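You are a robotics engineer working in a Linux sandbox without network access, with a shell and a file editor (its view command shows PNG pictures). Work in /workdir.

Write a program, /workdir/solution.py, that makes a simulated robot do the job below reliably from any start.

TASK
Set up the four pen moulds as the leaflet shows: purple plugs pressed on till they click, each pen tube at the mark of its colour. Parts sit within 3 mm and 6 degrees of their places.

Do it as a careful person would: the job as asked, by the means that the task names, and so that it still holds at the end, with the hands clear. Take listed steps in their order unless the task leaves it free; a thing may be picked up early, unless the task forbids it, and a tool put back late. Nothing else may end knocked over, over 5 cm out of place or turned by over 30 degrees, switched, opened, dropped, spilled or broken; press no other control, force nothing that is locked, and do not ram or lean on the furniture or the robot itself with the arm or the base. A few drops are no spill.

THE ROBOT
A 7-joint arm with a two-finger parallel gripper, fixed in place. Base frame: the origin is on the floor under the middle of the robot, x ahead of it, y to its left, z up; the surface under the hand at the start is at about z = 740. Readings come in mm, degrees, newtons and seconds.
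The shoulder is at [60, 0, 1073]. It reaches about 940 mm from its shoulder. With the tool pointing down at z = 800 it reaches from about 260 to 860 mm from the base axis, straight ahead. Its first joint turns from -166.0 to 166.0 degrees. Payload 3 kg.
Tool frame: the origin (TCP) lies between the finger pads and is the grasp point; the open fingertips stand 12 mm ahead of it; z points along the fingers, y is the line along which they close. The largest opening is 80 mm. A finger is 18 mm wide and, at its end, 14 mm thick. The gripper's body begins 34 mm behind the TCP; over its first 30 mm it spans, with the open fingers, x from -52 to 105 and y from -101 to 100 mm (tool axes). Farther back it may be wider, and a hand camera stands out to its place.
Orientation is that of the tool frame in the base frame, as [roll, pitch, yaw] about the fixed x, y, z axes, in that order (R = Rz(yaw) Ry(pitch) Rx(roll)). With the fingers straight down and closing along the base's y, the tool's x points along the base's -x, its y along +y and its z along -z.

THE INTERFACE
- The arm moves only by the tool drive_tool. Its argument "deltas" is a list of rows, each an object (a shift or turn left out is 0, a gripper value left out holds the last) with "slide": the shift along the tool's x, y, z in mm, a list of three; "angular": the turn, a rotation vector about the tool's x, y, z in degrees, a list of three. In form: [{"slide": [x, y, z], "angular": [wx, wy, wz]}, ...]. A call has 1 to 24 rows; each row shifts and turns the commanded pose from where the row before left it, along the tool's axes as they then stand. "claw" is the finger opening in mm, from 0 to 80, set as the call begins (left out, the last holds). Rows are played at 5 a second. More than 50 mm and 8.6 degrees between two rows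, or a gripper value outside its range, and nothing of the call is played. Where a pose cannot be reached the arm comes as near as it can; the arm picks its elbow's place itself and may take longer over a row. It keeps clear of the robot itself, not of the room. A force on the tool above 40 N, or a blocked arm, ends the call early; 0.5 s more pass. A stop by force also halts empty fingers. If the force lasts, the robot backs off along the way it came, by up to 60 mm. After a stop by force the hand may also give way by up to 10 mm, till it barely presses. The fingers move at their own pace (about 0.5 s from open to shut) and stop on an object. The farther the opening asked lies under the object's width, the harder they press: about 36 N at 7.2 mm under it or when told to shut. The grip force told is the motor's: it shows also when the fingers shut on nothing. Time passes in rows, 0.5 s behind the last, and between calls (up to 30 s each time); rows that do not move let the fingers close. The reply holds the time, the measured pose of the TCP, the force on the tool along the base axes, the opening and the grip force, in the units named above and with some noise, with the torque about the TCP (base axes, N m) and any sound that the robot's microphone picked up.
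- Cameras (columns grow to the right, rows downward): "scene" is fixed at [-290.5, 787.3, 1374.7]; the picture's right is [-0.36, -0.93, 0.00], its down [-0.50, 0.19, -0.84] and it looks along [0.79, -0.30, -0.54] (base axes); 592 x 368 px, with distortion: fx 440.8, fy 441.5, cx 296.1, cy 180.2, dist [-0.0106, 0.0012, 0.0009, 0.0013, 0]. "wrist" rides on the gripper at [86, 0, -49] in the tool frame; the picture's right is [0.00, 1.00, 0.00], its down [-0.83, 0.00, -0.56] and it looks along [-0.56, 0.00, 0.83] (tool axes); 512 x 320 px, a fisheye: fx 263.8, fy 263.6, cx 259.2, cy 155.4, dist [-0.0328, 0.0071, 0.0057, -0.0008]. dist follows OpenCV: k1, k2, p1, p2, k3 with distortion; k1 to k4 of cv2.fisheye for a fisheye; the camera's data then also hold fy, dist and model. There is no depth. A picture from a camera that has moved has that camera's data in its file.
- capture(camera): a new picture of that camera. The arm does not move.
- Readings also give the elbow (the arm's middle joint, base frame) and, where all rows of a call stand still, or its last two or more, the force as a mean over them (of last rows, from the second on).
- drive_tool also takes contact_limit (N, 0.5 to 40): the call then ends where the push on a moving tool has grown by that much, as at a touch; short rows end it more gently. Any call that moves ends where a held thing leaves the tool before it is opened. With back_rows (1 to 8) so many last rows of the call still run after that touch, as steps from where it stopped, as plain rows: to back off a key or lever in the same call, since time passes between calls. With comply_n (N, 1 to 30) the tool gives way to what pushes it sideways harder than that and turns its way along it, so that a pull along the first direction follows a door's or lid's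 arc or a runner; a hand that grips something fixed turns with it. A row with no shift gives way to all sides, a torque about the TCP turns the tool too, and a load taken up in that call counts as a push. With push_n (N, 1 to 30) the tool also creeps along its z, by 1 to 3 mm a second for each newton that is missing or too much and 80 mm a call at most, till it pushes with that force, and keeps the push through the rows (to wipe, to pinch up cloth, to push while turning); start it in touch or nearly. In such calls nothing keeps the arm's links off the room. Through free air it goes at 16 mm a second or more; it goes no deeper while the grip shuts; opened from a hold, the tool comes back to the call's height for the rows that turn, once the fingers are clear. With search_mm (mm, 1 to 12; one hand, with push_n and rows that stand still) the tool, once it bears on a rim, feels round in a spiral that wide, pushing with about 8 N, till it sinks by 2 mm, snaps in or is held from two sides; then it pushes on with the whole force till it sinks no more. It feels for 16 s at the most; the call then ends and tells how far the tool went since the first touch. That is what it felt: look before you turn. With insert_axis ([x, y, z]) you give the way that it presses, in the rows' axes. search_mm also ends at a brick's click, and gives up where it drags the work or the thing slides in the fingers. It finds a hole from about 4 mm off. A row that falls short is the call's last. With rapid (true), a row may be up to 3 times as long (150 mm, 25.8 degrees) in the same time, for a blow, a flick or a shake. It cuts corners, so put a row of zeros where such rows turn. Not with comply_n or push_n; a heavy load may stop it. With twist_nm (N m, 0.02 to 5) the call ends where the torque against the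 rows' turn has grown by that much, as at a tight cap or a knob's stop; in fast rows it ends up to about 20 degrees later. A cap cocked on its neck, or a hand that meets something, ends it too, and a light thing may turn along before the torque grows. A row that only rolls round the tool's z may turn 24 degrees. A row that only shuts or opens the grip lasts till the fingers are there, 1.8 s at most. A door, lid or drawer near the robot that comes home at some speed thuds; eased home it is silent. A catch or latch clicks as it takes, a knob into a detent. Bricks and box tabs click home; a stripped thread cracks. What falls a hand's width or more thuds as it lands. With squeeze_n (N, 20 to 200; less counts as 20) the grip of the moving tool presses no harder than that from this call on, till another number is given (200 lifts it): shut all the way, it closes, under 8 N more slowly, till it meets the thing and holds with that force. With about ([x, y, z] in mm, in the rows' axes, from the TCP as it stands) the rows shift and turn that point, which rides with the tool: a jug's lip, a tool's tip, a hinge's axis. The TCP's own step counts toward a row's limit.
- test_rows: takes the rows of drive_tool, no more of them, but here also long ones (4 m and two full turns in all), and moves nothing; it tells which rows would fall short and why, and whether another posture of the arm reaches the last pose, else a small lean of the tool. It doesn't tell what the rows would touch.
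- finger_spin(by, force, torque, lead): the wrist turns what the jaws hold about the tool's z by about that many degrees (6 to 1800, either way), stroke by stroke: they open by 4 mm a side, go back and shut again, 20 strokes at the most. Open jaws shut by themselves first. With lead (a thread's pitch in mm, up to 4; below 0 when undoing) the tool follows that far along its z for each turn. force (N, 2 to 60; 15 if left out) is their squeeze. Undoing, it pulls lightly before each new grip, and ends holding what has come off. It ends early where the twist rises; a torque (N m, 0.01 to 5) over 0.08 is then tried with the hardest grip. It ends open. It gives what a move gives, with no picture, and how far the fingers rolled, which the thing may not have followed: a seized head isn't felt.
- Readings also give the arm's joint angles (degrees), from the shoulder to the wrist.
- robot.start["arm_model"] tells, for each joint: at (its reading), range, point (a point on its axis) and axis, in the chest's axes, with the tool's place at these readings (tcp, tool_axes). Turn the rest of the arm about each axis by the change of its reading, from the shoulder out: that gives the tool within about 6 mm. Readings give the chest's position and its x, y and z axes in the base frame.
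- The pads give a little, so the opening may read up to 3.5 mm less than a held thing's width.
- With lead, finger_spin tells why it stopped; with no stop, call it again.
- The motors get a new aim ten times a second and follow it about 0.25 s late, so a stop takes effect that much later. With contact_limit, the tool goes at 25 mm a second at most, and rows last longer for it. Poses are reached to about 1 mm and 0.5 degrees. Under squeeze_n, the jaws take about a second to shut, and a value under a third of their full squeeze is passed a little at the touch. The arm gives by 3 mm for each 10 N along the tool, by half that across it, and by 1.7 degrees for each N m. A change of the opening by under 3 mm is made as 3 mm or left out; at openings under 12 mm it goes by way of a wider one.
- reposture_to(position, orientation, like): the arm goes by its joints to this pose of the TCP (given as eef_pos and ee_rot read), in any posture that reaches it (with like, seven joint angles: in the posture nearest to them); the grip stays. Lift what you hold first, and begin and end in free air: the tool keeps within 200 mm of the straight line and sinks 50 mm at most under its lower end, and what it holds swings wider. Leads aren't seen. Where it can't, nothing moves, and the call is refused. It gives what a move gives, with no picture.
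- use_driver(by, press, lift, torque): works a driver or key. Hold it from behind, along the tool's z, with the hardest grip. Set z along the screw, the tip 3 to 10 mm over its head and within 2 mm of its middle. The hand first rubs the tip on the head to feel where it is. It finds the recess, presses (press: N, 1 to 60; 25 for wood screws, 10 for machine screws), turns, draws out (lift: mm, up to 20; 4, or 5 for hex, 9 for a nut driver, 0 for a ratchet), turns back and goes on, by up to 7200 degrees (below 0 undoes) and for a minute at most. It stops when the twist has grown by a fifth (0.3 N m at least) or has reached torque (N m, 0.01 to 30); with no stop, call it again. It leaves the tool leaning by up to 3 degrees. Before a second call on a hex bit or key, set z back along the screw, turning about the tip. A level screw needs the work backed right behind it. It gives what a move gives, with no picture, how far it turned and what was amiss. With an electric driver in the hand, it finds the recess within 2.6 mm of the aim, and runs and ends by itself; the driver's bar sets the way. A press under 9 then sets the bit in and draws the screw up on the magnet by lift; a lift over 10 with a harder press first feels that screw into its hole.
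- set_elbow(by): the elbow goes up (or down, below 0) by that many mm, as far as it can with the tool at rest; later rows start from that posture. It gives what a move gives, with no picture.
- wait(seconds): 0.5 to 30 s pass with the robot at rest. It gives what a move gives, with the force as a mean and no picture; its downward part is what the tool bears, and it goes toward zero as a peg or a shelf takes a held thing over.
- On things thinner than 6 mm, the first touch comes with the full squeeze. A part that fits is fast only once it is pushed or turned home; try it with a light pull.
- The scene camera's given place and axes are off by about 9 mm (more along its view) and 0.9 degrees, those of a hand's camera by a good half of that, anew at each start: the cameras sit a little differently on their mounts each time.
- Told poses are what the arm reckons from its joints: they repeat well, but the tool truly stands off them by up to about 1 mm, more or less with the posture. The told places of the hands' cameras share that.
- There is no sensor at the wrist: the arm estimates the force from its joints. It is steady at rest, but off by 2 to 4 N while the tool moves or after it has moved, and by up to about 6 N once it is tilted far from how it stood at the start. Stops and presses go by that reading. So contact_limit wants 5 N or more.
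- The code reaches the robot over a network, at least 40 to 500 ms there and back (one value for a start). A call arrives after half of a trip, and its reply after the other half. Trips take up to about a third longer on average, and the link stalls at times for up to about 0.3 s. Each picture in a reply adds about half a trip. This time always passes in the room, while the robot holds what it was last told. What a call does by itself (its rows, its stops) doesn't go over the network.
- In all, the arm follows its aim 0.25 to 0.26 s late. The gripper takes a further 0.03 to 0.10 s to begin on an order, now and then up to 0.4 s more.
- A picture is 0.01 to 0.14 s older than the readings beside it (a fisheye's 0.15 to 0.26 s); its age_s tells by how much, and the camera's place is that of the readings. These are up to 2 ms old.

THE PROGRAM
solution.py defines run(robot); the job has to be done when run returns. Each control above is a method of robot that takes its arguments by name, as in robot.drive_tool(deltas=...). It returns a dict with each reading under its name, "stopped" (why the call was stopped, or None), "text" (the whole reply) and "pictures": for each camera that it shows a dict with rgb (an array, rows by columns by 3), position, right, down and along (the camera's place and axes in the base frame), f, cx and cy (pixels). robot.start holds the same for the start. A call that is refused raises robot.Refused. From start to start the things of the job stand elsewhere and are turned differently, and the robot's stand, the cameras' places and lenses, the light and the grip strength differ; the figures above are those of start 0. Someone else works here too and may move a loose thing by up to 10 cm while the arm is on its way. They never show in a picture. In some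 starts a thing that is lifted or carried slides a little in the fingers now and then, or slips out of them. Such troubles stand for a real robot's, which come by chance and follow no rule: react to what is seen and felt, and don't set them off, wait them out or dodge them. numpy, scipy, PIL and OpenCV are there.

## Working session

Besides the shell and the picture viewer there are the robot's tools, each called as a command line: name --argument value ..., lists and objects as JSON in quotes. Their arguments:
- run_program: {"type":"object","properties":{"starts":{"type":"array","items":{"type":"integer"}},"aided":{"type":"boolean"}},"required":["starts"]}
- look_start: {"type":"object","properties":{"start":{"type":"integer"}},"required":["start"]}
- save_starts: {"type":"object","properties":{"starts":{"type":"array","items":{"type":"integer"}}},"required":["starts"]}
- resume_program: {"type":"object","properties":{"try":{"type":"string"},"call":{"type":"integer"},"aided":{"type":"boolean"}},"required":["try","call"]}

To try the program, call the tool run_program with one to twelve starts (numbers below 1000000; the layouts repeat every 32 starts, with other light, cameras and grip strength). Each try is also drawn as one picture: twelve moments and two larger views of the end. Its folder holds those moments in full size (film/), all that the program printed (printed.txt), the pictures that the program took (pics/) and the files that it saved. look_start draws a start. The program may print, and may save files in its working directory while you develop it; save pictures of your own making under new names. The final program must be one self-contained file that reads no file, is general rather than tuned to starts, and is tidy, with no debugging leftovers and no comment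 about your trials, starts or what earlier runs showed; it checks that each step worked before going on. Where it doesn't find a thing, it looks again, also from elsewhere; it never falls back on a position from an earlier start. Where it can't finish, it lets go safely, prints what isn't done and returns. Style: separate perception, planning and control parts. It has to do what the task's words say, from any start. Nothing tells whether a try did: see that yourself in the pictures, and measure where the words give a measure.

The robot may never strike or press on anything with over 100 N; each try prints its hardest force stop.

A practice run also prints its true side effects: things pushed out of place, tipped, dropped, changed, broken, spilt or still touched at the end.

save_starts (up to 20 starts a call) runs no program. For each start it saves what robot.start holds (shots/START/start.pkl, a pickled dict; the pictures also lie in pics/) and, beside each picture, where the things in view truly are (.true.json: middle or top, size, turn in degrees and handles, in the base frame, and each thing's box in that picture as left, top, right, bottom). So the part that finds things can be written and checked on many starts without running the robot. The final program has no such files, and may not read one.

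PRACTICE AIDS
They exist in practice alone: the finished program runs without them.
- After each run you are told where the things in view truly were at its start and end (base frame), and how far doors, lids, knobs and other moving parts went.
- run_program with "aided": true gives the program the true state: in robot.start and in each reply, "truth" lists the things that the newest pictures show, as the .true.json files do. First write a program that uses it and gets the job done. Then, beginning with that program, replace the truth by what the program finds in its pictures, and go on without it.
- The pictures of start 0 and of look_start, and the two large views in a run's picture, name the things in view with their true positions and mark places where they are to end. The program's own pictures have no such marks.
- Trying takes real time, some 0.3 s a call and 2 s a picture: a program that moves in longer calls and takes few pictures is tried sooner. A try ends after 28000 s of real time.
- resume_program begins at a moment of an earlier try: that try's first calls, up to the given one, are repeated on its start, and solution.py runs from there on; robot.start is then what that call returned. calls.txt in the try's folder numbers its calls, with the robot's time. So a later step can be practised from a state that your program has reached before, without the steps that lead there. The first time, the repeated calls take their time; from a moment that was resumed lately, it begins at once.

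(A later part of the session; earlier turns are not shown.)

```bash
cd /workdir && cat src/g_plan.py
```

```text
# ======================================================================================================
# Planning: grips, places and routes
# ======================================================================================================

TRAVEL_HEIGHT = 148.0       # of the hand's lowest point over the table: above a finished mould
LEAST_BITE = 3.5            # how far the fingertips reach past a part's axis, so as not to squeeze it out
GRIP_WIDTH = {"plug": 34.0, "tube": 15.0, "stopper": 15.0, "sleeve": 29.6}
GRIP_STRETCH = {"plug": (22.5, 34.0), "tube": (0, 60.0), "stopper": (0, 13.2), "sleeve": (0, 80.0)}
GRIP_DEPTHS = {"plug": (28.2,), "tube": (5, 12, 20, 29), "stopper": (-1, 5, 8, 11), "sleeve": (4, 11, 22, 36)}


@dataclass(eq=False)
class Grip:
    """How a part sits between the fingers: `held` is its pose in the tool's frame."""
    kind: str
    held: Pose
    width: float
    cost: float = 0.0
    can_mount: bool = True

    @property
    def slant(self):
        """The angle from the fingers to the part's foot, about the line along which they close."""
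        return float(np.degrees(np.arctan2(self.held.axis[0], -self.held.axis[2])))

    @property
    def least_gap(self):
        """The narrowest that the fingers shut on it: the rubber parts give a long way."""
        return self.width * (0.53 if self.kind in ("plug", "stopper") else 0.75)

    def points(self):
        return self.held.to_world(SHAPES[self.kind].surface(8.0))

    def outline(self):
        """Points on the hand and on the part, with some room for it to slide."""
        return np.vstack([hand_points(self.width, self.width + 10), self.points, self.points - 10 * self.held.axis])

    def with_part_at(self, held):
        """The same grip with the part elsewhere in the hand; the pads keep it between them and square."""
        R = turn([0, np.degrees(np.arctan2(held.axis[0], held.axis[2])), 0])
        return Grip(self.kind, Pose(held.p * (1, 0, 1), R), self.width, self.cost, self.can_mount)

    def tool_for(self, tool, target):
        """The pose of the tool, as like `tool` as can be, that has the held part at the target."""
        return (tool @ self.held).laid_on(target) @ self.held.inverse()

    @property
    def stops_short(self):
        """How far above its seat a stopper is let go, so that the fingers stay above the tube."""
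        if self.kind != "stopper":
            return 0.0
        tips = self.held.to_local([(x, 0, FINGERTIP) for x in (-FINGER_HALF, FINGER_HALF)])[:, 2]
        return max(SHAPES["stopper"].half - STOPPER_HEAD.length + 1.5 - tips.min(), 0.0)


def held_pose(shape, slant, below_top, ahead):
    """A part whose axis crosses the tool's z `ahead` of the TCP, `below_top` under the part's top."""
    R = turn([0, 180 - slant, 0])
    return Pose(ahead * UP - (shape.half - below_top) * R[:, 2], R)


@functools.lru_cache(None)
def make_grip(kind, slant, below_top, ahead):
    """The grip with its cost, or None where the pads hold too little or the part meets the hand."""
    shape = SHAPES[kind]
    grip = Grip(kind, held_pose(shape, slant, below_top, ahead), GRIP_WIDTH[kind], can_mount=kind != "plug")
    line = grip.held.to_world(np.outer(shape.half - np.arange(*GRIP_STRETCH[kind], 0.5), UP))
    padded = line[(np.abs(line[:, 0]) < FINGER_HALF) & (line[:, 2] > PAD_BACK) & (line[:, 2] < FINGERTIP), 2]
    touch = 0.5 * len(padded)
    if touch < 5.5 or padded.min() > FINGERTIP - LEAST_BITE or meets_hand(grip.points):
        return None
    grip.cost = (0.03 * max(13 - touch, 0) + 0.1 * max(9 - touch, 0) + 0.05 * grip.stops_short
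                 + 0.002 * abs(below_top - 14))
    grip.can_mount &= grip.stops_short < 6.5
    return grip


# A plug is pressed on through the fingertips, which stand on its flange and hold its step.
PRESSING_GRIP = Grip("plug", held_pose(SHAPES["plug"], 0, 10.2, 0), 24.0)


@dataclass
class Reach:
    """A pose of the tool with the pose above it from which it is reached, and the joints up there."""
    pose: Pose
    above: Pose
    joints: np.ndarray
    opening: float
    cost: float


@dataclass
class Task:
    """Take `part` and mount it at `station`; with no station, set it down where it is handier."""
    part: Part
    grip: Grip
    pick: Reach
    station: int
    place: Reach

    @property
    def cost(self):
        return self.grip.cost + self.pick.cost + self.place.cost


@dataclass
class Nudge:
    """Push `part` over the ground by `shift`, with the outside of the fingers."""
    part: Part
    start: Reach
    shift: np.ndarray
    cost: float
    station = None


class Planner:
    """Till the scene is known, it plans for an empty room."""

    def __init__(self, kinematics):
        self.kinematics, self.scene = kinematics, None
        self.failures = []      # poses of the tool at which a step went wrong

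    def raised(self, pose, points, joints=None):
        """The pose, lifted if need be till all the points are at travelling height; given its joints, the wrist too."""
        table, lowest = self.scene.table if self.scene else TABLE_HEIGHT, pose.to_world(points)[:, 2].min()
        if joints is not None:
            lowest = min(lowest, (self.kinematics.balls(joints)[0, :, 2] - ARM_RADII).min())
        return pose.shifted(max(table + TRAVEL_HEIGHT - lowest, 0) * UP)

    def reaches(self, poses, grips, obstacles, extra=0.0, most=120):
        """For each pose of the tool and its grip a Reach, or None where the arm or the room forbid it."""
        leans = np.array([angle_between(pose.axis, -UP) for pose in poses])
        costs, openings = np.full(len(poses), np.inf), np.zeros(len(poses))
        widths = np.array([grip.width for grip in grips])
        for width, (spare, price) in itertools.product(np.unique(widths), ((10, 0.0), (6, 0.35))):
            rows = np.flatnonzero((widths == width) & (costs > price))
            if len(rows):
                opening = width + (min(spare, 8) if width == PRESSING_GRIP.width else spare)
                cost = price + obstacles.hand_cost([poses[i] for i in rows], hand_points(width, opening))
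                better = cost < costs[rows]
                costs[rows[better]], openings[rows[better]] = cost[better], opening
        costs += extra + 0.5 * (leans / 55) ** 2 + 0.002 * leans
        for failure in self.failures:
            costs += [0.5 * ((failure.R * pose.R).sum() > 2.8 and np.linalg.norm(failure.p - pose.p) < 20)
                      for pose in poses]
        result, order = [None] * len(poses), np.argsort(costs)[:np.isfinite(costs).sum()]
        for first in range(0, len(order), most):
            rows = order[first:first + most]
            low, low_ok = self.kinematics.solve([poses[i] for i in rows])
            above = [self.raised(poses[i], grips[i].outline, joints) for i, joints in zip(rows, low)]
            above = [pose.shifted(max(poses[i].p[2] + 30 - pose.p[2], 0) * UP) for i, pose in zip(rows, above)]
            high, high_ok = self.kinematics.solve(above, low)
            total = costs[rows] + self.kinematics.strain(low) + obstacles.arm_cost(self.kinematics.balls(low))
            for n in np.flatnonzero(low_ok & high_ok & np.isfinite(total)):
                result[rows[n]] = Reach(poses[rows[n]], above[n], high[n], openings[rows[n]], total[n])
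            if sum(reach is not None for reach in result) > most / 2:
                break
        return result

    def arm_fits(self, pose, joints, part):
        """Whether the arm, going on from its present posture, stays clear of the other parts at a pose."""
        balls = self.kinematics.balls(self.kinematics.solve([pose], joints, False)[0])
        return Obstacles(self.scene, skip=[part]).arm_room(balls)[0] > -3

    # ---- taking a part -------------------------------------------------------------------------------

    def grips(self, part):
        """Poses of the tool, with their grips, from which the fingers could close on a part."""
        shape, upright = part.shape, abs(part.pose.axis[2]) > 0.97
        spins = np.arange(0, 360, 15.0) if upright else np.add.outer((0, 180), (0, -12, 12, -24, 24)).ravel()
        slants = (0, -15, 15, -30, 30, -45, 45) if upright else np.arange(-135, 136, 7.5)
        if upright and part.pose.axis[2] < 0 and not shape.bore:
            slants = (180, -165, 165, -150, 150, -135, 135)
        for axis, spin in itertools.product([part.pose.axis, -part.pose.axis][:1 + bool(shape.bore)], spins):
            bearing = np.degrees(np.arctan2(axis[1], axis[0])) if not upright else self.scene.board.heading
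            level = frame_along(axis) @ turn((bearing + spin) * UP)
            frame = Pose(part.pose.p, level)
            if part.kind == "plug" and part.tilt < 50:
                yield frame @ PRESSING_GRIP.held.inverse(), PRESSING_GRIP
            for slant in slants:
                R = level @ turn([0, slant - 180, 0])
                if R[2, 2] > -0.45:
                    continue
                for below_top in GRIP_DEPTHS[part.kind]:
                    spot = part.pose.p + (shape.half - below_top) * axis
                    floor = (shape.feelers @ part.pose.R.T)[:, 2].min() + part.pose.p[2]
                    corner = FINGER_HALF * abs(R[2, 0]) + (GRIP_WIDTH[part.kind] / 2 + 19) * abs(R[2, 1])
                    least = FINGERTIP + (spot[2] - floor - 1.3 - corner) / R[2, 2]
                    ahead = max(np.ceil(2 * least) / 2, 0.0 if slant == 0 else 3.0)
                    grip = make_grip(part.kind, slant, below_top, ahead) if ahead < 16 else None
                    if grip:
                        yield frame @ grip.held.inverse(), grip

    def picks(self, part, skip=(), near=None, mounting=False):
        """The best way to reach the part with each grip, the cheapest first."""
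        options = [(pose, grip) for pose, grip in self.grips(part) if grip.can_mount or not mounting]
        if not options:
            return []
        poses, grips = zip(*options)
        extra = np.array([0.3 * abs(pose.R[2, 1]) * (grip is not PRESSING_GRIP) for pose, grip in options])
        if near is not None:
            extra += [0.3 * min(np.linalg.norm(rotvec_of(near.R.T @ pose.R)) / 40, 1.5) for pose in poses]
        prior = np.array([grip.cost + mounting * 0.5 * (grip.slant / 55) ** 2 for grip in grips])
        best = {}
        for grip, reach in zip(grips, self.reaches(poses, grips, Obstacles(self.scene, part.pose.p, [part, *skip]),
                                                   extra + prior)):
            if reach and (grip not in best or reach.cost < best[grip].cost):
                best[grip] = reach
        ranked = sorted(best.items(), key=lambda item: item[1].cost)
        for grip, reach in ranked:
            reach.cost -= prior[grips.index(grip)]
        return ranked

    def with_room(self, part, pose, grip, opening):
        """The pose, lifted a little if the open hand needs that; None if there is no room for it."""
        poses = [pose.shifted(lift * UP) for lift in (0, 0.7, 1.4, 2.1)]
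        free = np.isfinite(Obstacles(self.scene, pose.p, [part]).hand_cost(poses, hand_points(grip.width, opening)))
        return poses[free.argmax()] if free.any() else None

    def just_above(self, part, pose):
        """The pose, lifted till the fingertips are clear of the part's top."""
        top = part.pose.to_world(part.shape.feelers)[:, 2].max()
        tips = pose.to_world(box_corners((-FINGER_HALF, -30, 0), (FINGER_HALF, 30, FINGERTIP)))[:, 2].min()
        return pose.shifted((top + 16 - tips) * UP)

    # ---- putting it somewhere ------------------------------------------------------------------------

    def mounting(self, grip, station, obstacles):
        """The best way to hold a gripped part at its seat, or None."""
        seat = self.scene.seat(grip.kind, station).shifted(grip.stops_short * self.scene.base.axis)
        poses = [seat.nudged(np.r_[np.zeros(5), spin]) @ grip.held.inverse() for spin in np.arange(0, 360, 15.0)]
        radial = unit(seat.p * (1, 1, 0))
        extra = np.array([0.03 * (1 - abs(pose.R[:, 1] @ self.scene.base.R[:, 1])) + 0.03 * (pose.R[:, 0] @ radial)
                          for pose in poses])
        return min(filter(None, self.reaches(poses, [grip] * len(poses), obstacles, extra)),
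                   key=lambda reach: reach.cost, default=None)

    def around_station(self, station, skip):
        return Obstacles(self.scene, self.scene.pin(station).p, [*skip, *self.scene.stack(station).values()])

    def free_spots(self, part, away_from=None):
        """Places on and just before the board with room around them, the handiest first."""
        scene = self.scene
        spots = scene.board.to_world([(x, y, 0) for x in (-155, -45, 0, 45) for y in range(-360, 361, 40)])
        spots[:, 2] = scene.ground(spots)
        disc = np.array([(r * np.cos(a), r * np.sin(a), 0) for r in (15, 30, 44) for a in np.arange(0, 6.28, 0.3)])
        level = (scene.ground(spots[:, None] + disc) == spots[:, 2:]).all(1) & (spots[:, 2] < scene.board.p[2] + 1)
        pegs = scene.fixtures[scene.grid.index(spots[:, None] + disc)].any(1)
        others = np.array([other.pose.p for other in scene.parts if other is not part] + [scene.base.p])
        room = np.linalg.norm((spots[:, None] - others)[..., :2], axis=2).min(1)
        costs = np.abs(np.linalg.norm(spots[:, :2], axis=1) - 560) / 250 + np.maximum(150 - room, 0) / 60
        costs += (0.5 if part.shape.clear and part.tilt > 45 else -0.3) * (spots[:, 2] > scene.table + 1)
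        if away_from is not None:
            costs += np.maximum(260 - np.linalg.norm((spots - away_from)[:, :2], axis=1), 0) / 40
        return [spots[i] for i in np.argsort(costs) if level[i] and not pegs[i] and room[i] > 60]

    def setting_down(self, part, grip, spot, obstacles):
        """The best way to leave a gripped part at a spot: a plug as upright as can be, else top to the robot."""
        if part.kind == "plug":
            tilts = {tilt: (tilt / 40) ** 2 for tilt in range(-48, 49, 8)}
        elif part.tilt < 20 or part.shape.bore and part.tilt > 160:
            tilts = {0: 0.0}
        else:
            tilts = {sign * tilt: abs(tilt - 90) / 20 for sign in (-1, 1) for tilt in (70, 90, 110, 125)}
        tilts = {part.tilt: 5.0, -part.tilt: 5.0, **tilts}
        poses, extra = [], []
        for tilt, heading in itertools.product(tilts, np.arange(0, 360, 30.0)):
            lean = (tilt - grip.slant + 180) % 360 - 180
            if abs(lean) > 70:
                continue
            R = hand_axes(heading, lean)
            points = part.shape.feelers @ (R @ grip.held.R).T
            pose = Pose(spot + (0.3 - points[:, 2].min()) * UP - R @ grip.held.p, R)
            tips = pose.to_world([(x, 0, FINGERTIP) for x in (-FINGER_HALF, FINGER_HALF)])[:, 2].min()
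            poses.append(pose.shifted(max(spot[2] + 1.3 - tips, 0) * UP))
            outward = (R @ grip.held.axis) @ unit(spot * (1, 1, 0))
            extra.append(tilts[tilt] + 0.8 * (part.kind != "plug" and abs(tilt) > 45) * (1 + outward))
        reaches = self.reaches(poses, [grip] * len(poses), obstacles, np.array(extra)) if poses else []
        return min(filter(None, reaches), key=lambda reach: reach.cost, default=None)

    # ---- whole tasks ---------------------------------------------------------------------------------

    def stations_for(self, part):
        scene = self.scene
        ready = [k for k in range(4) if len(scene.stack(k)) == ORDER.index(part.kind)]
        return [k for k in ready if part.kind != "tube" or k == part.colour]

    def mount_task(self, part, skip=(), near=None, stations=None):
        """The best way to take a part straight to its seat, or None."""
        picks = self.picks(part, skip, near, mounting=True)
        for station in (stations or self.stations_for(part)) if picks else ():
            obstacles, tasks = self.around_station(station, [part, *skip]), []
            for grip, pick in picks[:25]:
                place = self.mounting(grip, station, obstacles)
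                if place:
                    tasks.append(Task(part, grip, pick, station, place))
                if len(tasks) == 4 or tasks and tasks[0].cost < 0.3:
                    break
            if tasks:
                return min(tasks, key=lambda task: task.cost)
        return None

    def move_task(self, part, near=None, away_from=None, skip=()):
        """The best way to take a part and set it down again where it is easier to take or out of the way."""
        picks = self.picks(part, skip, near)
        if part.tilt > 100 and not part.shape.bore:
            picks = sorted(picks, key=lambda item: item[1].cost + abs(item[0].slant) / 20)
        for spot in self.free_spots(part, away_from)[:4] if picks else ():
            obstacles = Obstacles(self.scene, spot, [part])
            tasks = [Task(part, grip, pick, None, self.setting_down(part, grip, spot, obstacles))
                     for grip, pick in picks[:7]]
            tasks = [task for task in tasks if task.place]
            if tasks:
                return min(tasks, key=lambda task: task.cost)
        return None

    def nudges(self, part, heading, obstacles):
        """The best way to push a part toward a heading, for each of several lengths that there is room for."""
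        way, side = turn(heading * UP).T[:2]
        body, poses, extra = part.shape.feelers @ part.pose.R.T, [], []
        fingers = hand_points(0.0, 10.0)[:-len(HAND_BODY)]
        for turned, lean, roll, aside in itertools.product(range(0, 360, 30), (0, -20, 20, -40, 40, 55), (0, -16, 16),
                                                           (0, -4, 4)):
            R = hand_axes(heading + turned, lean) @ turn([roll, 0, 0])
            tips = fingers @ R.T
            tips = tips[tips[:, 2] < tips[:, 2].min() + np.ptp(body[:, 2])]
            low = tips[tips[:, 2] < tips[:, 2].min() + part.shape.radius]
            front = low[low @ way > (low @ way).max() - 3].mean(0)
            p = part.pose.p + ((body @ way).min() - (tips @ way).max() - 4) * way + (aside - front @ side) * side
            lowest = max(self.scene.ground(p + low).max(), part.pose.p[2] + body[:, 2].min()) + 2.5
            if lowest < part.pose.p[2] + 0.3 * part.shape.radius:
                poses.append(Pose(np.r_[p[:2], lowest - tips[:, 2].min()], R))
                extra.append(abs(aside) / 20 + abs(lean) / 100 + abs(roll) / 50 + 0.4 * bool(turned % 90))
        grips = [Grip(part.kind, pose.inverse() @ part.pose, 0.0) for pose in poses]
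        starts = [start for grip, start in zip(grips, self.reaches(poses, grips, obstacles, np.array(extra)))
                  if start and not meets_hand(grip.points)] if poses else []
        shifts = np.outer(np.arange(5, 121, 5), way)
        core = part.pose.to_world(0.75 * part.shape.probes / (1, 1, 0.75)) + shifts[:, None]
        blocked = np.where(np.isfinite(obstacles.cost(core)), 0, np.inf)
        best = {}
        for start in sorted(starts, key=lambda start: start.cost)[:6]:
            costs = obstacles.hand_cost([start.pose.shifted(shift) for shift in shifts], hand_points(0.0, start.opening))
            for i, cost in enumerate(start.cost + np.maximum.accumulate(costs + blocked)):
                if i in (2, 4, 9, 15, 23) and cost < (best[i].cost if i in best else np.inf):
                    best[i] = Nudge(part, start, shifts[i], cost)
        return list(best.values())

    def nudging_task(self, part):
        """Push a part that the hand cannot get round to where it can, or at least away from the moulds."""
        scene, obstacles = self.scene, Obstacles(self.scene, part.pose.p, [part])
        rolls = part.shape.bore and 45 < part.tilt < 135
        first = np.degrees(np.arctan2(part.pose.axis[1], part.pose.axis[0])) if rolls else scene.base.heading
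        options = [nudge for heading in first + np.arange(0, 360, 90 if rolls else 45)
                   for nudge in self.nudges(part, heading, obstacles)]
        best = None
        for nudge in sorted(options, key=lambda nudge: nudge.cost + np.linalg.norm(nudge.shift) / 200):
            end = part.pose.shifted(nudge.shift)
            end.p = scene.settled(part.shape, end.p, end.R)
            place = scene.board.to_local(end.p)[:2]
            if best and nudge.cost > best.cost or place[0] < WORK_AREA[0][0] + 70 and nudge.shift @ scene.board.R[:, 0] < 0:
                continue
            gain = np.diff(np.abs(scene.base.to_local([part.pose.p, end.p])[:, 1] - PIN_Y))[0]
            picks = self.picks(Part(part.kind, end, part.colour), [part])
            nudge.cost += np.linalg.norm(nudge.shift) / 200 + 0.6 * (abs(end.p[2] - part.pose.p[2]) > 3)
            nudge.cost += picks[0][1].cost if picks else 6 - gain / 30
            if (picks or gain > 10) and (best is None or nudge.cost < best.cost):
                best = nudge
        return best

    def unblocking_task(self, part):
        """Set aside a loose part that stands in the way of this one."""
        others = [other for other in self.scene.loose() if other is not part]
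        wanted = self.mount_task(part, others) or self.move_task(part, skip=others)
        if wanted is None:
            return None
        for reach in (wanted.pick, wanted.place):
            hand = reach.pose.to_world(np.vstack([hand_points(wanted.grip.width, reach.opening), wanted.grip.points]))
            gaps = [np.linalg.norm(hand[:, None] - other.pose.to_world(other.shape.probes), axis=2).min()
                    for other in others]
            for gap, other in sorted(zip(gaps, others), key=lambda item: item[0]):
                task = gap < 14 and (self.move_task(other, away_from=reach.pose.p) or self.nudging_task(other))
                if task:
                    return task
        return None

    def next_task(self, parts, near=None):
        """The easiest of the parts to mount; failing that, a move that makes one of them easier.
        With `near`, grips are preferred for which the tool is turned like that."""
        best = None
        for part in sorted(parts, key=lambda part: (part.score < 0.5, 20 < part.tilt < 160, -part.pose.p[2] // 6,
                                                    np.linalg.norm(part.pose.p[:2]))):
            task = self.mount_task(part, near=near)
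            if task and (best is None or task.cost < best.cost):
                best = task
            if best and best.cost < (0.4 if best.part.tilt < 20 else 1.3):
                break
        if best and best.cost < 3.0:
            return best
        moves = (self.move_task(part, near) for part in parts if part.moves < 3)
        for task in itertools.chain(moves, map(self.unblocking_task, parts)):
            if task and (best is None or isinstance(task, Task) and task.pick.cost < 1.5):
                return task
        return best or next(filter(None, map(self.nudging_task, parts)), None)

    # ---- looking and travelling ----------------------------------------------------------------------

    def travel_cost(self):
        """A function that gives the cost of each pose, with its joints, for a hand with these points."""
        if self.scene is None:
            return lambda poses, joints, points: np.zeros(len(poses))
        obstacles = Obstacles(self.scene)
        return lambda poses, joints, points: (obstacles.hand_cost(poses, points)
                                              + obstacles.arm_cost(self.kinematics.balls(joints)))

    def viewpoints(self, poses, points):
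        """For each wished pose the nearest one, to or from the robot, that is high enough and can be reached."""
        cost_of, result = self.travel_cost(), []
        for pose in poses:
            pose = self.raised(pose, points)
            tries = [pose.shifted(-pull * unit(pose.p * (1, 1, 0))) for pull in (*range(0, 301, 25), -25, -50, -75)]
            joints, ok = self.kinematics.solve(tries)
            ok &= (self.kinematics.strain(joints) < 0.2) & (cost_of(tries, joints, points) < 0.7)
            if ok.any():
                result.append((tries[ok.argmax()], joints[ok.argmax()]))
        return result

    def route(self, start, goal, points):
        """Poses at travelling height from one set of joint angles to another, round or over the room's things."""
        cost_of, best = self.travel_cost(), None
        middle = (start + goal) / 2
        drawn_in = [np.r_[middle[0], middle[1] - pull, middle[2], min(middle[3] + pull, 150), middle[4:]]
                    for pull in (15, 30, 45)]
        for via in [middle] + drawn_in:
            count = int(np.abs(np.array([via - start, goal - via])).max() / 6) + 1
            joints = np.vstack([np.linspace(start, via, count + 1), np.linspace(via, goal, count + 1)[1:]])
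            places = zip(*self.kinematics.forward(joints)[:2])
            poses = [self.raised(Pose(*place), points, q) for place, q in zip(places, joints)]
            lifts = [0] + [max(10 - self.scene.over_clutter(pose.to_world(points)), 0) if self.scene else 0
                           for pose in poses[1:-1]] + [0]
            lifts = ndimage.maximum_filter1d(lifts, 3)
            used = np.flatnonzero(np.r_[lifts[0], np.ones(len(poses) - 2), lifts[-1]])
            poses = [poses[i].shifted(lifts[i] * UP) for i in used]
            costs = cost_of(poses, self.kinematics.solve(poses, joints[used], False)[0], points)
            cost = np.minimum(costs, 10).mean() + lifts.max() / 100
            if best is None or cost < best[0] - 0.1:
                best = (cost, poses)
            if cost < 0.35:
                break
        return best[1]
```

```bash
cd /workdir && cat src/i_look.py src/j_hand.py src/k_job.py
```

```text
# ======================================================================================================
# Control: looking about
# ======================================================================================================

# Poses of the tool over the board: x, y, z, heading and lean.
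NEAR_ROW = [(-150, y, 220, 0, -15) for y in (400, 200, 0, -200, -400)]
FAR_ROW = [(60, -370, 225, 0, -12), (20, -280, 210, -80, 0), (60, -160, 225, 0, -12), (60, 60, 225, 0, -12),
           (60, 300, 225, 0, -12), (0, 320, 210, 80, 0)]
SIDE_ROWS = [(-110, y, 210, heading, 0) for heading, ys in ((60, (380, 140, -100, -340)), (-60, (-380, -140, 100, 340)))
             for y in ys]

# Views of a point: heading from the robot's bearing to it, lean and the camera's distance.
ALL_ROUND = [(110, 0, 220), (90, -25, 220), (50, 10, 230), (0, -25, 210), (0, 15, 250), (-50, 10, 230),
             (-80, -25, 220), (-90, 0, 220)]
THREE_SIDES = [(55, 0, 230), (0, -15, 230), (-55, 0, 230)]
TWO_SIDES = [(35, 10, 200), (-35, 10, 200)]


class Lookout:
    """Carries the hand's camera about and keeps the scene up to date."""

    def __init__(self, arm, planner):
        self.arm, self.planner = arm, planner

    @property
    def scene(self):
        return self.planner.scene

    def tour(self, poses, **options):
        """A picture from each pose, beginning at the nearer end."""
        stops = self.planner.viewpoints(poses, self.arm.outline)
        if stops and np.abs(stops[-1][1] - self.arm.joints).sum() < np.abs(stops[0][1] - self.arm.joints).sum():
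            stops.reverse()
        views = []
        for pose, joints in stops:
            try:
                self.arm.travel(pose, joints, **options)
            except Trouble:
                continue
            views.append(self.arm.look())
        if not views:
            raise Trouble("there is nowhere to look from")
        return views

    def sweep(self, board, stops):
        return self.tour([Pose(board.to_world(stop[:3]), hand_axes(board.heading + stop[3], stop[4]))
                          for stop in stops], claw=80)

    def circle(self, point, angles, **options):
        bearing = np.degrees(np.arctan2(point[1], point[0]))
        return self.tour([self.arm.looking_at(point, bearing + heading, lean, distance)
                          for heading, lean, distance in angles], **options)

    def find_scene(self):
        """Find the board, the base and the parts, and calibrate the hand's camera on the way."""
        height = TABLE_HEIGHT + BOARD_HEIGHT
        board = find_board([View(self.arm.robot.capture(camera="scene")["pictures"]["scene"], Calibration())], height)
        views = self.sweep(board, NEAR_ROW)
        views += self.sweep(find_board(views, height), FAR_ROW)
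        board = find_board(views, height)
        base = find_base(board, views)
        if base is None:
            raise Trouble("the base is not to be seen")
        base, fit = calibrate(base, self.circle(base.p, ALL_ROUND), views)
        if fit.support < BASE_SUPPORT:
            self.arm.calibration = Calibration()
            raise Trouble("the base is not seen clearly")
        self.planner.scene = Scene(fit_board(board, views)[0], base, views)
        self._take_stock(views)

    def survey(self):
        """Look over the whole work place again."""
        views = self.sweep(self.scene.board, NEAR_ROW + FAR_ROW)
        self.scene.board = fit_board(self.scene.board, views, (3, 3, 0, 0, 0, 0.5), (6, 3, 2))[0]
        self.check_base(views)
        self._take_stock(views)

    def _take_stock(self, views):
        """Find all loose parts; where one is missing or unclear, look from the sides as well."""
        scene = self.scene
        mounted = [part for part in scene.parts if part.station is not None]
        loose = find_all_loose(scene, views)
        if len(mounted) + sum(part.score > SURE_SCORE for part in loose) < 4 * len(ORDER):
            scene.parts = mounted + loose
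            scene.map_clutter(views)
            views = views + self.sweep(scene.board, SIDE_ROWS)
            loose = find_all_loose(scene, views)
        scene.parts = mounted + loose
        scene.map_clutter(views)

    def check_base(self, views):
        """Follow the base where it has rocked or shifted; search for it where it is gone."""
        scene = self.scene
        base, fit = fit_base(scene.base, views, (2, 2, 1, 1, 1, 1), (5, 3, 2, 2))
        if fit.support < BASE_SUPPORT:
            views = self.circle(scene.base.p, THREE_SIDES)
            base = find_base(scene.board, views)
            if base is not None:
                base, fit = fit_base(base, self.circle(base.p, THREE_SIDES), (6, 6, 3, 3, 3, 3), (12, 8, 5, 3, 2, 2))
        if fit.support < BASE_SUPPORT:
            raise Trouble("the base is not to be seen")
        scene.move_base(base)

    def locate(self, part):
        """Look for a loose part around its last place, from several sides. Gives the score of what is found."""
        scene = self.scene
        views = self.circle(np.r_[part.pose.p[:2], scene.board.p[2]], THREE_SIDES, claw=80)
        pose, score = find_again(scene, views, part, 130.0)
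        if score > LEAST_SCORE:
            part.pose, part.score, part.seen_near = pose, score, True
        return score

    def inspect(self, part):
        """How far above its seat a mounted part stands; None if it is not there."""
        height = height_over_seat(self.scene, [self.arm.look()], part)
        for angles in (TWO_SIDES, THREE_SIDES):
            if height is not None and height < SEATED:
                break
            views = self.circle(part.pose.p, angles)
            self.check_base(views)
            height = height_over_seat(self.scene, views, part)
        return height

    def doubtful(self, parts):
        """Those of the mounted parts that a look round the base does not show on their seats."""
        views = self.circle(self.scene.base.p + 40 * UP, THREE_SIDES, claw=80)
        self.check_base(views)
        heights = [height_over_seat(self.scene, views, part) for part in parts]
        return [part for part, height in zip(parts, heights) if height is None or height > SEATED]


# ======================================================================================================
# Control: taking, mounting and setting down
# ======================================================================================================

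# Where to try a part that meets a rim: along the hand's line of sight, where the eye is least sure, and across.
PECKS = [(0, 0), (-2, 0), (2, 0), (0, 2), (0, -2), (-4, 0), (4, 0), (-3, 3), (3, -3), (3, 3), (-3, -3)]
PUSH = {"plug": 30.0, "tube": 11.0, "stopper": 11.0, "sleeve": 11.0}    # N
PAST_RIM = {"tube": 8.5, "stopper": 6.0, "sleeve": 40.0}                # this near its seat, a part stays on
ROCKING = 16.0      # how far a base that overhangs the board may give


class Hand:
    """Carries out the planner's tasks, checking each step by eye and by touch."""

    def __init__(self, arm, planner, lookout):
        self.arm, self.planner, self.lookout = arm, planner, lookout
        self.studied = {}       # a part that was looked at but not touched, with the pictures of it

    @property
    def scene(self):
        return self.planner.scene

    def take(self, task):
        """Grip the task's part and lift it. False if a close look shows that another plan is needed."""
        arm, part, pick, grip = self.arm, task.part, task.pick, task.grip
        views, self.studied = self.studied.get(part, []), {}
        self._go_above(part, pick, claw=float(pick.opening))
        views.append(arm.look())
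        arm.lower(self.planner.just_above(part, pick.pose))
        views.append(arm.look())
        seen, score = find_again(self.scene, views, part, 20.0)
        if score < LEAST_SCORE / 2 or not shows(self.scene, views[-1], part, seen):
            raise Trouble(f"the {part} is not where it was")
        part.pose, part.score = seen, score
        if part.shape.bore and seen.axis @ (pick.pose @ grip.held).axis < 0:
            seen = seen.nudged(np.array([0, 0, 0, 180, 0, 0]))
        planned = grip.tool_for(pick.pose, seen)
        goal = self.planner.with_room(part, planned, grip, pick.opening) if planned.near(pick.pose, 10, 12) else None
        if goal is None:
            self.studied = {part: views}
            return False
        arm.settle(self.planner.just_above(part, goal))
        arm.feel(goal, pace=3.0)
        if not arm.pose.near(goal, 3.0, 2.0):
            raise Trouble(f"the fingers do not get round the {part}")
        if not arm.close_on(grip.with_part_at(arm.pose.inverse() @ seen)):
            arm.open_to(pick.opening)
            raise Trouble(f"the fingers have missed the {part}")
        arm.rise()
        return True

    def watch_hold(self):
        """A picture with the held part left out, and how far that has slid; None if it has swung round."""
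        arm, view = self.arm, self.arm.look()
        grip = arm.grip
        squash = arm.gap / grip.width if arm.gap < 0.8 * grip.width else 1.0
        slide = slide_in_hand(SHAPES[grip.kind], grip.held, view, squash) if arm.gap > grip.least_gap else None
        held = grip.held.shifted(-(slide or 0) * grip.held.axis)
        view.hide(silhouette(view, Part(grip.kind, view.tool @ held), 2.0))
        return view, slide

    def mount(self, part, station):
        """Put the held part on its seat and let go."""
        arm, pecks = self.arm, PECKS[:5]
        for _ in range(3):
            place = self._go_to_station(part, station, arm.grip)
            goal = self._line_up(part, station, place.pose)
            if goal is None:
                self.lookout.check_base(self.lookout.circle(self.scene.base.p, THREE_SIDES))
            elif self._insert(part.kind, goal, pecks):
                part.station, part.pose = station, self.scene.seat(part.kind, station)
                arm.open_to(place.opening)
                arm.rise()
                return
            elif pecks is PECKS:
                break
            else:
                pecks = PECKS
        raise Trouble(f"the {part} does not go on")

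    def reseat(self, part, height):
        """Take hold of a part on its mould, and put it on again if it stands high. False if none is there."""
        arm = self.arm
        grip = PRESSING_GRIP if part.kind == "plug" else make_grip(part.kind, 0, GRIP_DEPTHS[part.kind][1], 0.0)
        place = self._go_to_station(part, part.station, grip)
        arm.open_to(place.opening)
        arm.lower(place.pose.shifted(height * self.scene.base.axis))
        there = arm.close_on(grip)
        if there and height > SEATED:
            station, part.station = part.station, None
            self._insert(part.kind, place.pose, PECKS)
            part.station = station
        arm.open_to(place.opening)
        arm.rise()
        return there

    def _go_above(self, part, reach, **options):
        self.arm.travel(reach.above, reach.joints, **options)
        if not self.planner.arm_fits(reach.pose, self.arm.joints, part):
            self.planner.failures.append(reach.pose)
            raise Trouble("the forearm would touch a part")

    def _go_to_station(self, part, station, grip):
        place = self.planner.mounting(grip, station, self.planner.around_station(station, [part]))
        if place is None:
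            raise Trouble(f"the {part} cannot be mounted as it is held")
        self._go_above(part, place)
        return place

    def _line_up(self, part, station, goal):
        """Come down till the held part is just over its place. Gives the tool's pose with the part seated,
        or None if the base is not where it was."""
        arm, scene, doubts = self.arm, self.scene, 0
        for step in range(5):
            view, slide = self.watch_hold()
            doubts = doubts + 1 if slide is None else 0
            if doubts > 1 and part.moves < 3:
                raise Trouble(f"the {part} has swung round in the fingers")
            if slide:
                arm.grip = arm.grip.with_part_at(arm.grip.held.shifted(-slide * arm.grip.held.axis))
            if not follow_base(scene, view):
                return None
            seat = scene.seat(part.kind, station)
            last, goal = goal, arm.grip.tool_for(goal, seat.shifted(arm.grip.stops_short * seat.axis))
            if step and doubts != 1 and goal.near(last, 1.5, 1.5):
                return goal
            hover = ENTRY[part.kind] - arm.grip.stops_short + (35 if doubts == 1 else 10)
            arm.move(goal.shifted(hover * seat.axis), pace=10.0, contact_limit=TOUCH)
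        raise Trouble(f"the {part} does not keep still over its place")

    def _insert(self, kind, goal, pecks):
        """Lower the part to its seat, trying round about where it meets a rim. A plug has to click.
        True if the part is on."""
        arm, axis, sideways = self.arm, self.scene.base.axis, goal.R[:, 1]
        short = arm.grip.stops_short
        clear = ENTRY[kind] - short + 3.5
        for tries, (along, across) in enumerate(pecks):
            target = goal.shifted(along * np.cross(sideways, axis) + across * sideways)
            if arm.feel(target.shifted(clear * axis), pace=5.0):
                arm.settle(target.shifted(clear * axis))
            clicks, idle = arm.clicks, arm.force
            arm.feel(target.shifted(-0.5 * axis))
            left = (arm.pose.p - goal.p) @ axis
            if kind == "plug":
                arm.push(axis, left + ROCKING, PUSH[kind], idle)
            elif left > 2.5:
                arm.push(axis, left - 1.5, PUSH[kind], idle)
            left = (arm.pose.p - goal.p) @ axis
            arm.ease_off(axis)
            if arm.clicks > clicks if kind == "plug" else left < max((4.5 if tries < 2 else PAST_RIM[kind]) - short, 2):
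                return True
            clear = max(clear, left + 4) if kind == "plug" else left + 4
            arm.move(target.shifted(clear * axis), pace=5.0)
        return False

    def set_down(self, part, place=None):
        """Leave the held part at the planned place, or at any free one."""
        arm, planner = self.arm, self.planner
        for spot in [] if place else planner.free_spots(part)[:8]:
            place = place or planner.setting_down(part, arm.grip, spot, Obstacles(self.scene, spot, [part]))
        if place is None:
            raise Trouble(f"there is nowhere to leave the {part}")
        self._go_above(part, place)
        arm.move(place.pose.shifted(15 * UP), pace=10.0, contact_limit=TOUCH)
        if not arm.stopped:
            arm.feel(place.pose)
        arm.ease_off(UP)
        part.pose, part.moves = arm.pose @ arm.grip.held, part.moves + 1
        arm.open_to(place.opening)
        arm.rise()

    def nudge(self, task):
        """Put the nearly shut fingers down beside a part and push it along."""
        arm, start = self.arm, task.start
        self._go_above(task.part, start, claw=float(start.opening))
        arm.settle(self.planner.just_above(task.part, start.pose))
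        arm.feel(start.pose, pace=3.0)
        if not arm.pose.near(start.pose, 3.0, 2.0):
            raise Trouble(f"the fingers do not get down beside the {task.part}")
        way = unit(task.shift)
        arm.move(start.pose.shifted(task.shift + 4 * way), pace=4.0, contact_limit=1.5 * TOUCH)
        task.part.pose = task.part.pose.shifted(arm.pose.p - start.pose.p - 4 * way)
        arm.move(arm.aim.shifted(-3 * way), pace=3.0)
        arm.rise()

    def let_go(self):
        """Lower what is held till it touches whatever is below, and leave it there."""
        arm = self.arm
        lowest = arm.pose.to_world(arm.outline)[:, 2].min()
        arm.feel(arm.pose.shifted((self.scene.table - lowest) * UP), pace=5.0)
        arm.ease_off(UP)
        arm.open_to(arm.grip.width + 10)


# ======================================================================================================
# The job
# ======================================================================================================

MOST_STEPS = 120
MOST_SETBACKS = 8       # in a row, with nothing mounted in between


class Job:
    def __init__(self, robot):
        self.planner = Planner(Kinematics(robot.start))
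        self.arm = Arm(robot, self.planner)
        self.lookout = Lookout(self.arm, self.planner)
        self.hand = Hand(self.arm, self.planner, self.lookout)
        self.part, self.reviewed = None, 0

    @property
    def scene(self):
        return self.planner.scene

    def work(self):
        setbacks = 0
        for _ in range(MOST_STEPS):
            try:
                if self.scene is None:
                    self.lookout.find_scene()
                elif self.part:
                    self.recover()
                elif self.reviewed < self.scene.layers():
                    self.review()
                elif self.reviewed == len(ORDER):
                    return
                elif self.step(ORDER[self.reviewed]):
                    setbacks = 0
            except Trouble as trouble:
                print(f"Setback: {trouble}.")
                self.planner.failures.append(self.arm.pose)
                setbacks += 1
                if setbacks > MOST_SETBACKS:
                    return

    def step(self, kind):
        """Mount one part of a sort, or prepare for that. True if a part was mounted."""
        parts = [part for part in self.scene.loose() if part.kind == kind]
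        task = self.planner.next_task(parts, self.arm.pose if self.hand.studied else None)
        unsure = [part for part in parts if not part.seen_near]
        if unsure and (task is None or task.station is None):
            if min([self.lookout.locate(part) for part in unsure]) < LEAST_SCORE:
                self.lookout.survey()
                raise Trouble(f"a {kind} is not where it was")
            return False
        if task is None:
            self.lookout.survey()
            raise Trouble(f"no {kind} could be taken")
        self.part = task.part
        if isinstance(task, Nudge):
            self.hand.nudge(task)
        elif not self.hand.take(task):
            self.part = None
        elif task.station is None:
            self.hand.set_down(task.part, task.place)
        else:
            self.hand.mount(task.part, task.station)
            self.confirm(task.part)
        return task.part.station is not None

    def confirm(self, part):
        """See or else feel that a mounted part is on its seat, and put it right if it stands high."""
        self.part = part
        height = self.lookout.inspect(part)
        if (height is None or height > SEATED and part.kind != "plug") and not self.hand.reseat(part, height or 0.0):
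            part.station = None
            raise Trouble(f"the {part} has not stayed at its place")
        self.part = None

    def review(self):
        """Check a whole step of the leaflet before the next one is begun."""
        for part in self.lookout.doubtful([part for part in self.scene.parts if part.kind == ORDER[self.reviewed]
                                           and part.station is not None]):
            self.confirm(part)
        self.reviewed += 1

    def recover(self):
        """Put down what is held, and find out where the base and the part last handled have got to."""
        self.arm.rise()
        if self.arm.grip:
            self.hand.set_down(self.part)
        part, self.part = self.part, None
        if part.station is None and self.lookout.locate(part) < SURE_SCORE:
            self.lookout.survey()

    def finish(self):
        """Let go, take the hand clear and tell what is left undone."""
        for action in (lambda: self.hand.set_down(self.part), self.hand.let_go):
            with contextlib.suppress(Trouble):
                if self.arm.grip:
                    action()
        with contextlib.suppress(Trouble):
            self.arm.rise()
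        left = [f"{COLOURS[station]} mould: {kind}" for kind in ORDER for station in range(4)
                if self.scene is None or kind not in self.scene.stack(station)]
        print("Not done: " + "; ".join(left) if left else "All four moulds are set up.")


def run(robot):
    job = Job(robot)
    job.work()
    job.finish()
```

```bash
cd /workdir && cat dbg.py build.py lg.sh ed.py && cat t41.py t52.py
```

```text
import pickle, time, traceback
_L=open('log.txt','w'); _V=[]; _S={}
np.set_printoptions(precision=1,suppress=True,linewidth=200)
def note(*a):
    print('%5.0f'%_S.get('t',0),'c%d'%_S.get('calls',0),*a,file=_L,flush=True)
def _wrap(owner,name,after=None,before=None):
    f=getattr(owner,name) if owner else globals()[name]
    def g(*a,**k):
        if before: before(*a,**k)
        r=f(*a,**k)
        if after: after(r,*a,**k)
        return r
    if owner: setattr(owner,name,g)
    else: globals()[name]=g
class _Rob:
    def __init__(s,r): s.r=r; s.start=r.start; s.Refused=r.Refused
    def __getattr__(s,n):
        def f(**k):
            _S['calls']=_S.get('calls',0)+1
            x=getattr(s.r,n)(**k); _S['t']=x.get('time_s',_S.get('t',0))
            if n=='capture': _S['pic']=x['pictures']; _S['truth']=x.get('truth')
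            if n=='reposture_to': note('REPOSTURE')
            if n=='set_elbow': note('   elbow',round(k['by']),np.array(x['joint angles']).round())
            if x.get('stopped') and 'as much as was asked' not in x['stopped']: note('   stopped:',x['stopped'][:250],x.get('wrist_force'),x.get('finger_gap'))
            for l in x['text'].splitlines():
                if l.startswith('heard'): note('   ',l,x.get('wrist_force'))
            return x
        return f
NAME={'plug':'foot plug','tube':'pen tube','stopper':'top stopper','sleeve':'clear sleeve'}
def _true(kind,p):
    T=[t for t in _S.get('truth') or [] if t['name']==NAME[kind]]
    if not T: return ''
    t=min(T,key=lambda t:np.linalg.norm(t['centre']-p)); return 'err %s tilt %s'%(p-t['centre'],t['tilt'])
def _inhand(S,h,v):
    kind=[k for k in SHAPES if SHAPES[k] is S][0]; w=v.tool@h
    T=[t for t in _S.get('truth') or [] if t['name']==NAME[kind]]
    if not T: return ''
    t=min(T,key=lambda t:np.linalg.norm(t['centre']-w.p)); e=v.tool.to_local(np.array(t['centre'],float))-h.p; a=angle_between(w.axis,UP)
    da=min(abs(t['tilt']-a),abs(180-t['tilt']-a))
    if np.linalg.norm(e)>45: return kind
    return '%s true %s tilt %d/%d %s'%(kind,e,t['tilt'],a,'OFF' if np.linalg.norm(e)>3 or da>4 else '')
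def _snap(sc): return sc and dict(board=(sc.board.p,sc.board.R),base=(sc.base.p,sc.base.R),parts=[(p.kind,p.colour,p.station,p.pose.p,p.pose.R) for p in sc.parts],blocks=np.packbits(sc.blocks),fixtures=np.packbits(sc.fixtures))
def _look(v,arm):
    pic=dict(_S['pic']['wrist']); v.n=len(_V); g=arm.grip
    _V.append(dict(name=traceback.extract_stack()[-3].name,pic=pic,p=arm.pose.p,R=arm.pose.R,gap=arm.gap,q=arm.joints,truth=_S['truth'],grip=g and (g.kind,g.held.p,g.held.R,g.width),scene=_snap(arm.planner.scene),call=_S['calls']))
_wrap(Arm,'look',_look)
def _trav(r,arm,goal,j,**k):
    d=np.abs(arm.joints-j).max()
    if d>35: note('   posture',j.round(),arm.joints.round())
_wrap(Arm,'travel',_trav)
_wrap(Arm,'settle',lambda r,arm,g,*a:note('   settle',arm.pose.p-g.p,'aim',arm.aim.p-g.p))
_wrap(Arm,'feel',lambda r,arm,g,**k:note('   feel',arm.pose.p-g.p,'F',arm.force,'ang %.1f'%arm.pose.apart(g)[1]))
_wrap(Arm,'push',lambda r,arm,ax,d,m,idle:note('   push went %.1f'%((_S['p0']-arm.pose.p)@ax),'side',(arm.pose.p-_S['p0'])[:2],'F',arm.force-idle),lambda arm,*a:_S.update(p0=arm.pose.p))
_wrap(Arm,'close_on',lambda r,arm,g:note('   gap',arm.gap))
_lean=lambda r:angle_between(r.pose.axis,-UP)
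_wrap(Planner,'next_task',lambda T,P,parts,near:note('TASK',T and ('NUDGE %s by %s cost %.1f'%(T.part,T.shift,T.cost)) if isinstance(T,Nudge) or T is None else '%s tilt %d at %s r%d -> %s slant %d lean %d/%d cost %.1f+%.1f+%.1f open %d'%(T.part,T.part.tilt,P.scene.board.to_local(T.part.pose.p)[:2].round(),np.hypot(*T.part.pose.p[:2]),T.station,T.grip.slant,_lean(T.pick),_lean(T.place),T.grip.cost,T.pick.cost,T.place.cost,T.pick.opening)))
_wrap(None,'find_again',lambda r,sc,V,part,*a:note('   again v%d'%V[-1].n,part,'%.2f'%r[1],r[0].p-part.pose.p,'tilt %.0f'%angle_between(r[0].axis,UP),_true(part.kind,r[0].p)))
_wrap(None,'slide_in_hand',lambda r,S,h,v,q:note('   held v%d'%v.n,r and 'SLID %.1f'%r if r is not None else 'SWUNG','gap',v.gap,_inhand(S,h,v)))
_wrap(None,'fit_base',lambda r,B,V,*a,**k:note('   base v%d'%V[-1].n,r[1].x[:6],'%.2f'%r[1].support,r[1].count))
_wrap(None,'height_over_seat',lambda r,sc,V,p:note('   height v%d'%V[-1].n,p.kind,p.station,r if r is None else round(r,1),len(V)))
_wrap(None,'find_all_loose',lambda r,sc,V:note('STOCK v%d'%V[-1].n,' '.join('%s%.2f'%(p.kind[:2],p.score) for p in r)))
_wrap(Hand,'reseat',before=lambda h,p,x:note('RESEAT',p,x))
_ti=Trouble.__init__
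def _tinit(s,m): note('TROUBLE',m); _ti(s,m)
Trouble.__init__=_tinit
_run=run
def run(robot):
    t=time.time(); _J=[]
    _wrap(Job,'work',before=lambda j:_J.append(j))
    try: _run(_Rob(robot))
    except Exception: note(traceback.format_exc()); print(traceback.format_exc()[-600:])
    finally:
        c=_J[0].arm.calibration
        pickle.dump(dict(views=_V,start=robot.start,cal=(c.mount,c.white)),open('data.pkl','wb'))
        print('real %.0fs cpu %.0fs sim %.0fs calls %d pics %d'%(time.time()-t,time.process_time(),_S.get('t',0),_S['calls'],len(_V)))
import glob,sys
src=''.join(open(f).read() for f in sorted(glob.glob('/workdir/src/*.py')))
for f in sys.argv[1:]: src+='\n\n'+open(f).read()
open('/workdir/solution.py','w').write(src)
compile(src,'solution.py','exec')
#!/bin/bash
# lg.sh run from to : log lines by sim time
awk -v a=${2:-0} -v b=${3:-99999} '$1>=a && $1<=b' runs/$1/log.txt | grep -v "posture\|settle" | cut -c1-${4:-170}
def sub(f,a,b,n=1):
    f='/workdir/src/'+f if not f.startswith('/') else f
    s=open(f).read(); assert s.count(a)>=1,(f,a); assert n==0 or s.count(a)==n,(f,a,s.count(a)); open(f,'w').write(s.replace(a,b))
def block(f,a,b,new):
    f='/workdir/src/'+f; s=open(f).read(); i=s.index(a); j=s.index(b,i) if b else len(s); open(f,'w').write(s[:i]+new+s[j:])
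# replay logged planning situations with the present planner
from dev import *
def full(r,i):
    d,view,scene=lrun('runs/'+r); cal=Calibration(*d['cal'])
    n=min(j for j,o in enumerate(d['views']) if o['name']!='tour'); s0=d['views'][n]['scene']; s=d['views'][i]['scene']
    views=[View(o['pic'],cal,Pose(o['p'],o['R']),o['gap']) for o in d['views'][:n-8]]
    sc=Scene(Pose(*s['board']),Pose(*s['base']),views); sc.parts=[Part(k,Pose(p,R),c,st,1) for k,c,st,p,R in s0['parts']]; sc.map_clutter(views)
    sc.parts=[Part(k,Pose(p,R),c,st,1) for k,c,st,p,R in s['parts']]
    P=Planner(Kinematics(d['start'])); P.scene=sc; return d,view,sc,P
def tell(T):
    if T is None: return None
    if isinstance(T,Nudge): return 'NUDGE %s %s cost %.1f'%(T.part,T.shift,T.cost)
    return '%s tilt %d at %s -> %s slant %d lean %d/%d cost %.1f+%.1f+%.1f'%(T.part,T.part.tilt,T.part.pose.p[:2],T.station,T.grip.slant,angle_between(T.pick.pose.axis,-UP),angle_between(T.place.pose.axis,-UP),T.grip.cost,T.pick.cost,T.place.cost)
if __name__=='__main__':
    for a in sys.argv[1:]:
        r,i=a.split(':'); d,view,sc,P=full(r,int(i)); kind=ORDER[sc.layers()]; t=time.time()
        print(a,tell(P.next_task([p for p in sc.loose() if p.kind==kind])),'%.0fs'%(time.time()-t))
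# offline: random drops near the base; does the planner get them mounted (with predicted outcomes)?
import os; os.environ['OMP_NUM_THREADS']='1'; os.environ['OPENBLAS_NUM_THREADS']='1'
from dev import *
cv2.setNumThreads(1)
runs=['020_start2','023_start13','023_start23','020_start9','020_start16','023_start31','018_start5','023_start10','020_start17']
cache={}
def base_scene(r):
    if r not in cache:
        d=pickle.load(open('runs/%s/data.pkl'%r,'rb')); cal=Calibration(*d['cal'])
        n=min(j for j,o in enumerate(d['views']) if o['name']!='tour'); s=d['views'][n]['scene']
        views=[View(o['pic'],cal,Pose(o['p'],o['R']),o['gap']) for o in d['views'][:n-8]]
        sc=Scene(Pose(*s['board']),Pose(*s['base']),views); sc.parts=[Part(k,Pose(p,R),c,st,1) for k,c,st,p,R in s['parts']]; sc.map_clutter(views)
        for v in views: v.cache={}
        cache[r]=(d['start'],sc,s['parts'])
    return cache[r]
def make(seed):
    rng=np.random.default_rng(seed); r=runs[seed%len(runs)]; start,sc,parts=base_scene(r)
    P=Planner(Kinematics(start)); P.scene=sc
    kind=ORDER[rng.integers(4)]; st=int(rng.integers(4)); L=ORDER.index(kind)
    sc.parts=[Part(k,Pose(p,R),c,None,1) for k,c,_,p,R in parts if ORDER.index(k)>L]
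    sc.parts+=[Part(k,sc.seat(k,s),s if k=='tube' else None,s) for k in ORDER[:L+1] for s in range(4) if (k,s)!=(kind,st)]
    while True:
        tilt=rng.choice({'plug':[0,120,120],'tube':[90],'stopper':[0,91,91,180],'sleeve':[90]}[kind])
        R=turn(rng.uniform(0,360)*UP)@turn([0,tilt,0]); p=sc.board.to_world([rng.uniform(105,280),rng.uniform(-480,480),0]); S=SHAPES[kind]
        p=sc.settled(S,p,R); part=Part(kind,Pose(p,R),st if kind=='tube' else None,None,1)
        pts=part.pose.to_world(S.surface(3.)); g=sc.ground(pts)
        if (pts[:,2]<g-0.7).any() or any(o.shape.holds(o.pose.to_local(pts),0.5).any() for o in sc.parts): continue
        if abs(sc.ground(p)-pts[:,2].min())>2 or not(WORK_AREA[0][0]<sc.board.to_local(p)[0]<360): continue
        if cv2.erode(sc.clutter,np.ones((3,3)))[sc.room.index(pts)].max()>0: continue
        if sc.fixtures[sc.grid.index(pts)].any() and p[2]<sc.board.p[2]+12+S.radius-3: continue
        break
    sc.parts.append(part); return r,sc,P,part,st,tilt
for seed in (eval(sys.argv[1]) if __name__=='__main__' else ()):
    r,sc,P,part,st,tilt=make(seed); p,R,kind=part.pose.p,part.pose.R,part.kind; b=sc.board.to_local(p); hist=[]; t=time.time()
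    for i in range(7):
        T=P.next_task([part])
        if T is None: hist.append('NONE'); break
        if isinstance(T,Nudge):
            hist.append('nudge%d'%np.linalg.norm(T.shift)); q=T.part; e=q.pose.shifted(T.shift); e.p=sc.settled(q.shape,e.p,e.R); q.pose=e
        elif T.station is None:
            q=T.part; hist.append('move' if q is part else 'unblock'); e=T.place.pose@T.grip.held; q.moves+=1
            tl=angle_between(e.axis,UP); rest=(0 if tl<50 else 120) if q.kind=='plug' else min(RESTING_TILTS[q.kind],key=lambda x:abs(x-tl))
            R2=turn(np.degrees(np.arctan2(e.axis[1],e.axis[0]))*UP)@turn([0,rest,0]); q.pose=Pose(sc.settled(q.shape,e.p,R2),R2)
        else: hist.append('mount%.1f'%T.cost); break
    else: hist.append('LOOP')
    print(seed,r[4:],kind,st,'tilt',tilt,'board xy',b[:2].round(),'z%.0f'%b[2],'hd %d'%np.degrees(np.arctan2(*(sc.board.R.T@R[:,2])[1::-1])),'r%d'%np.hypot(*p[:2]),' '.join(hist),'%.0fs'%(time.time()-t),flush=True)
```

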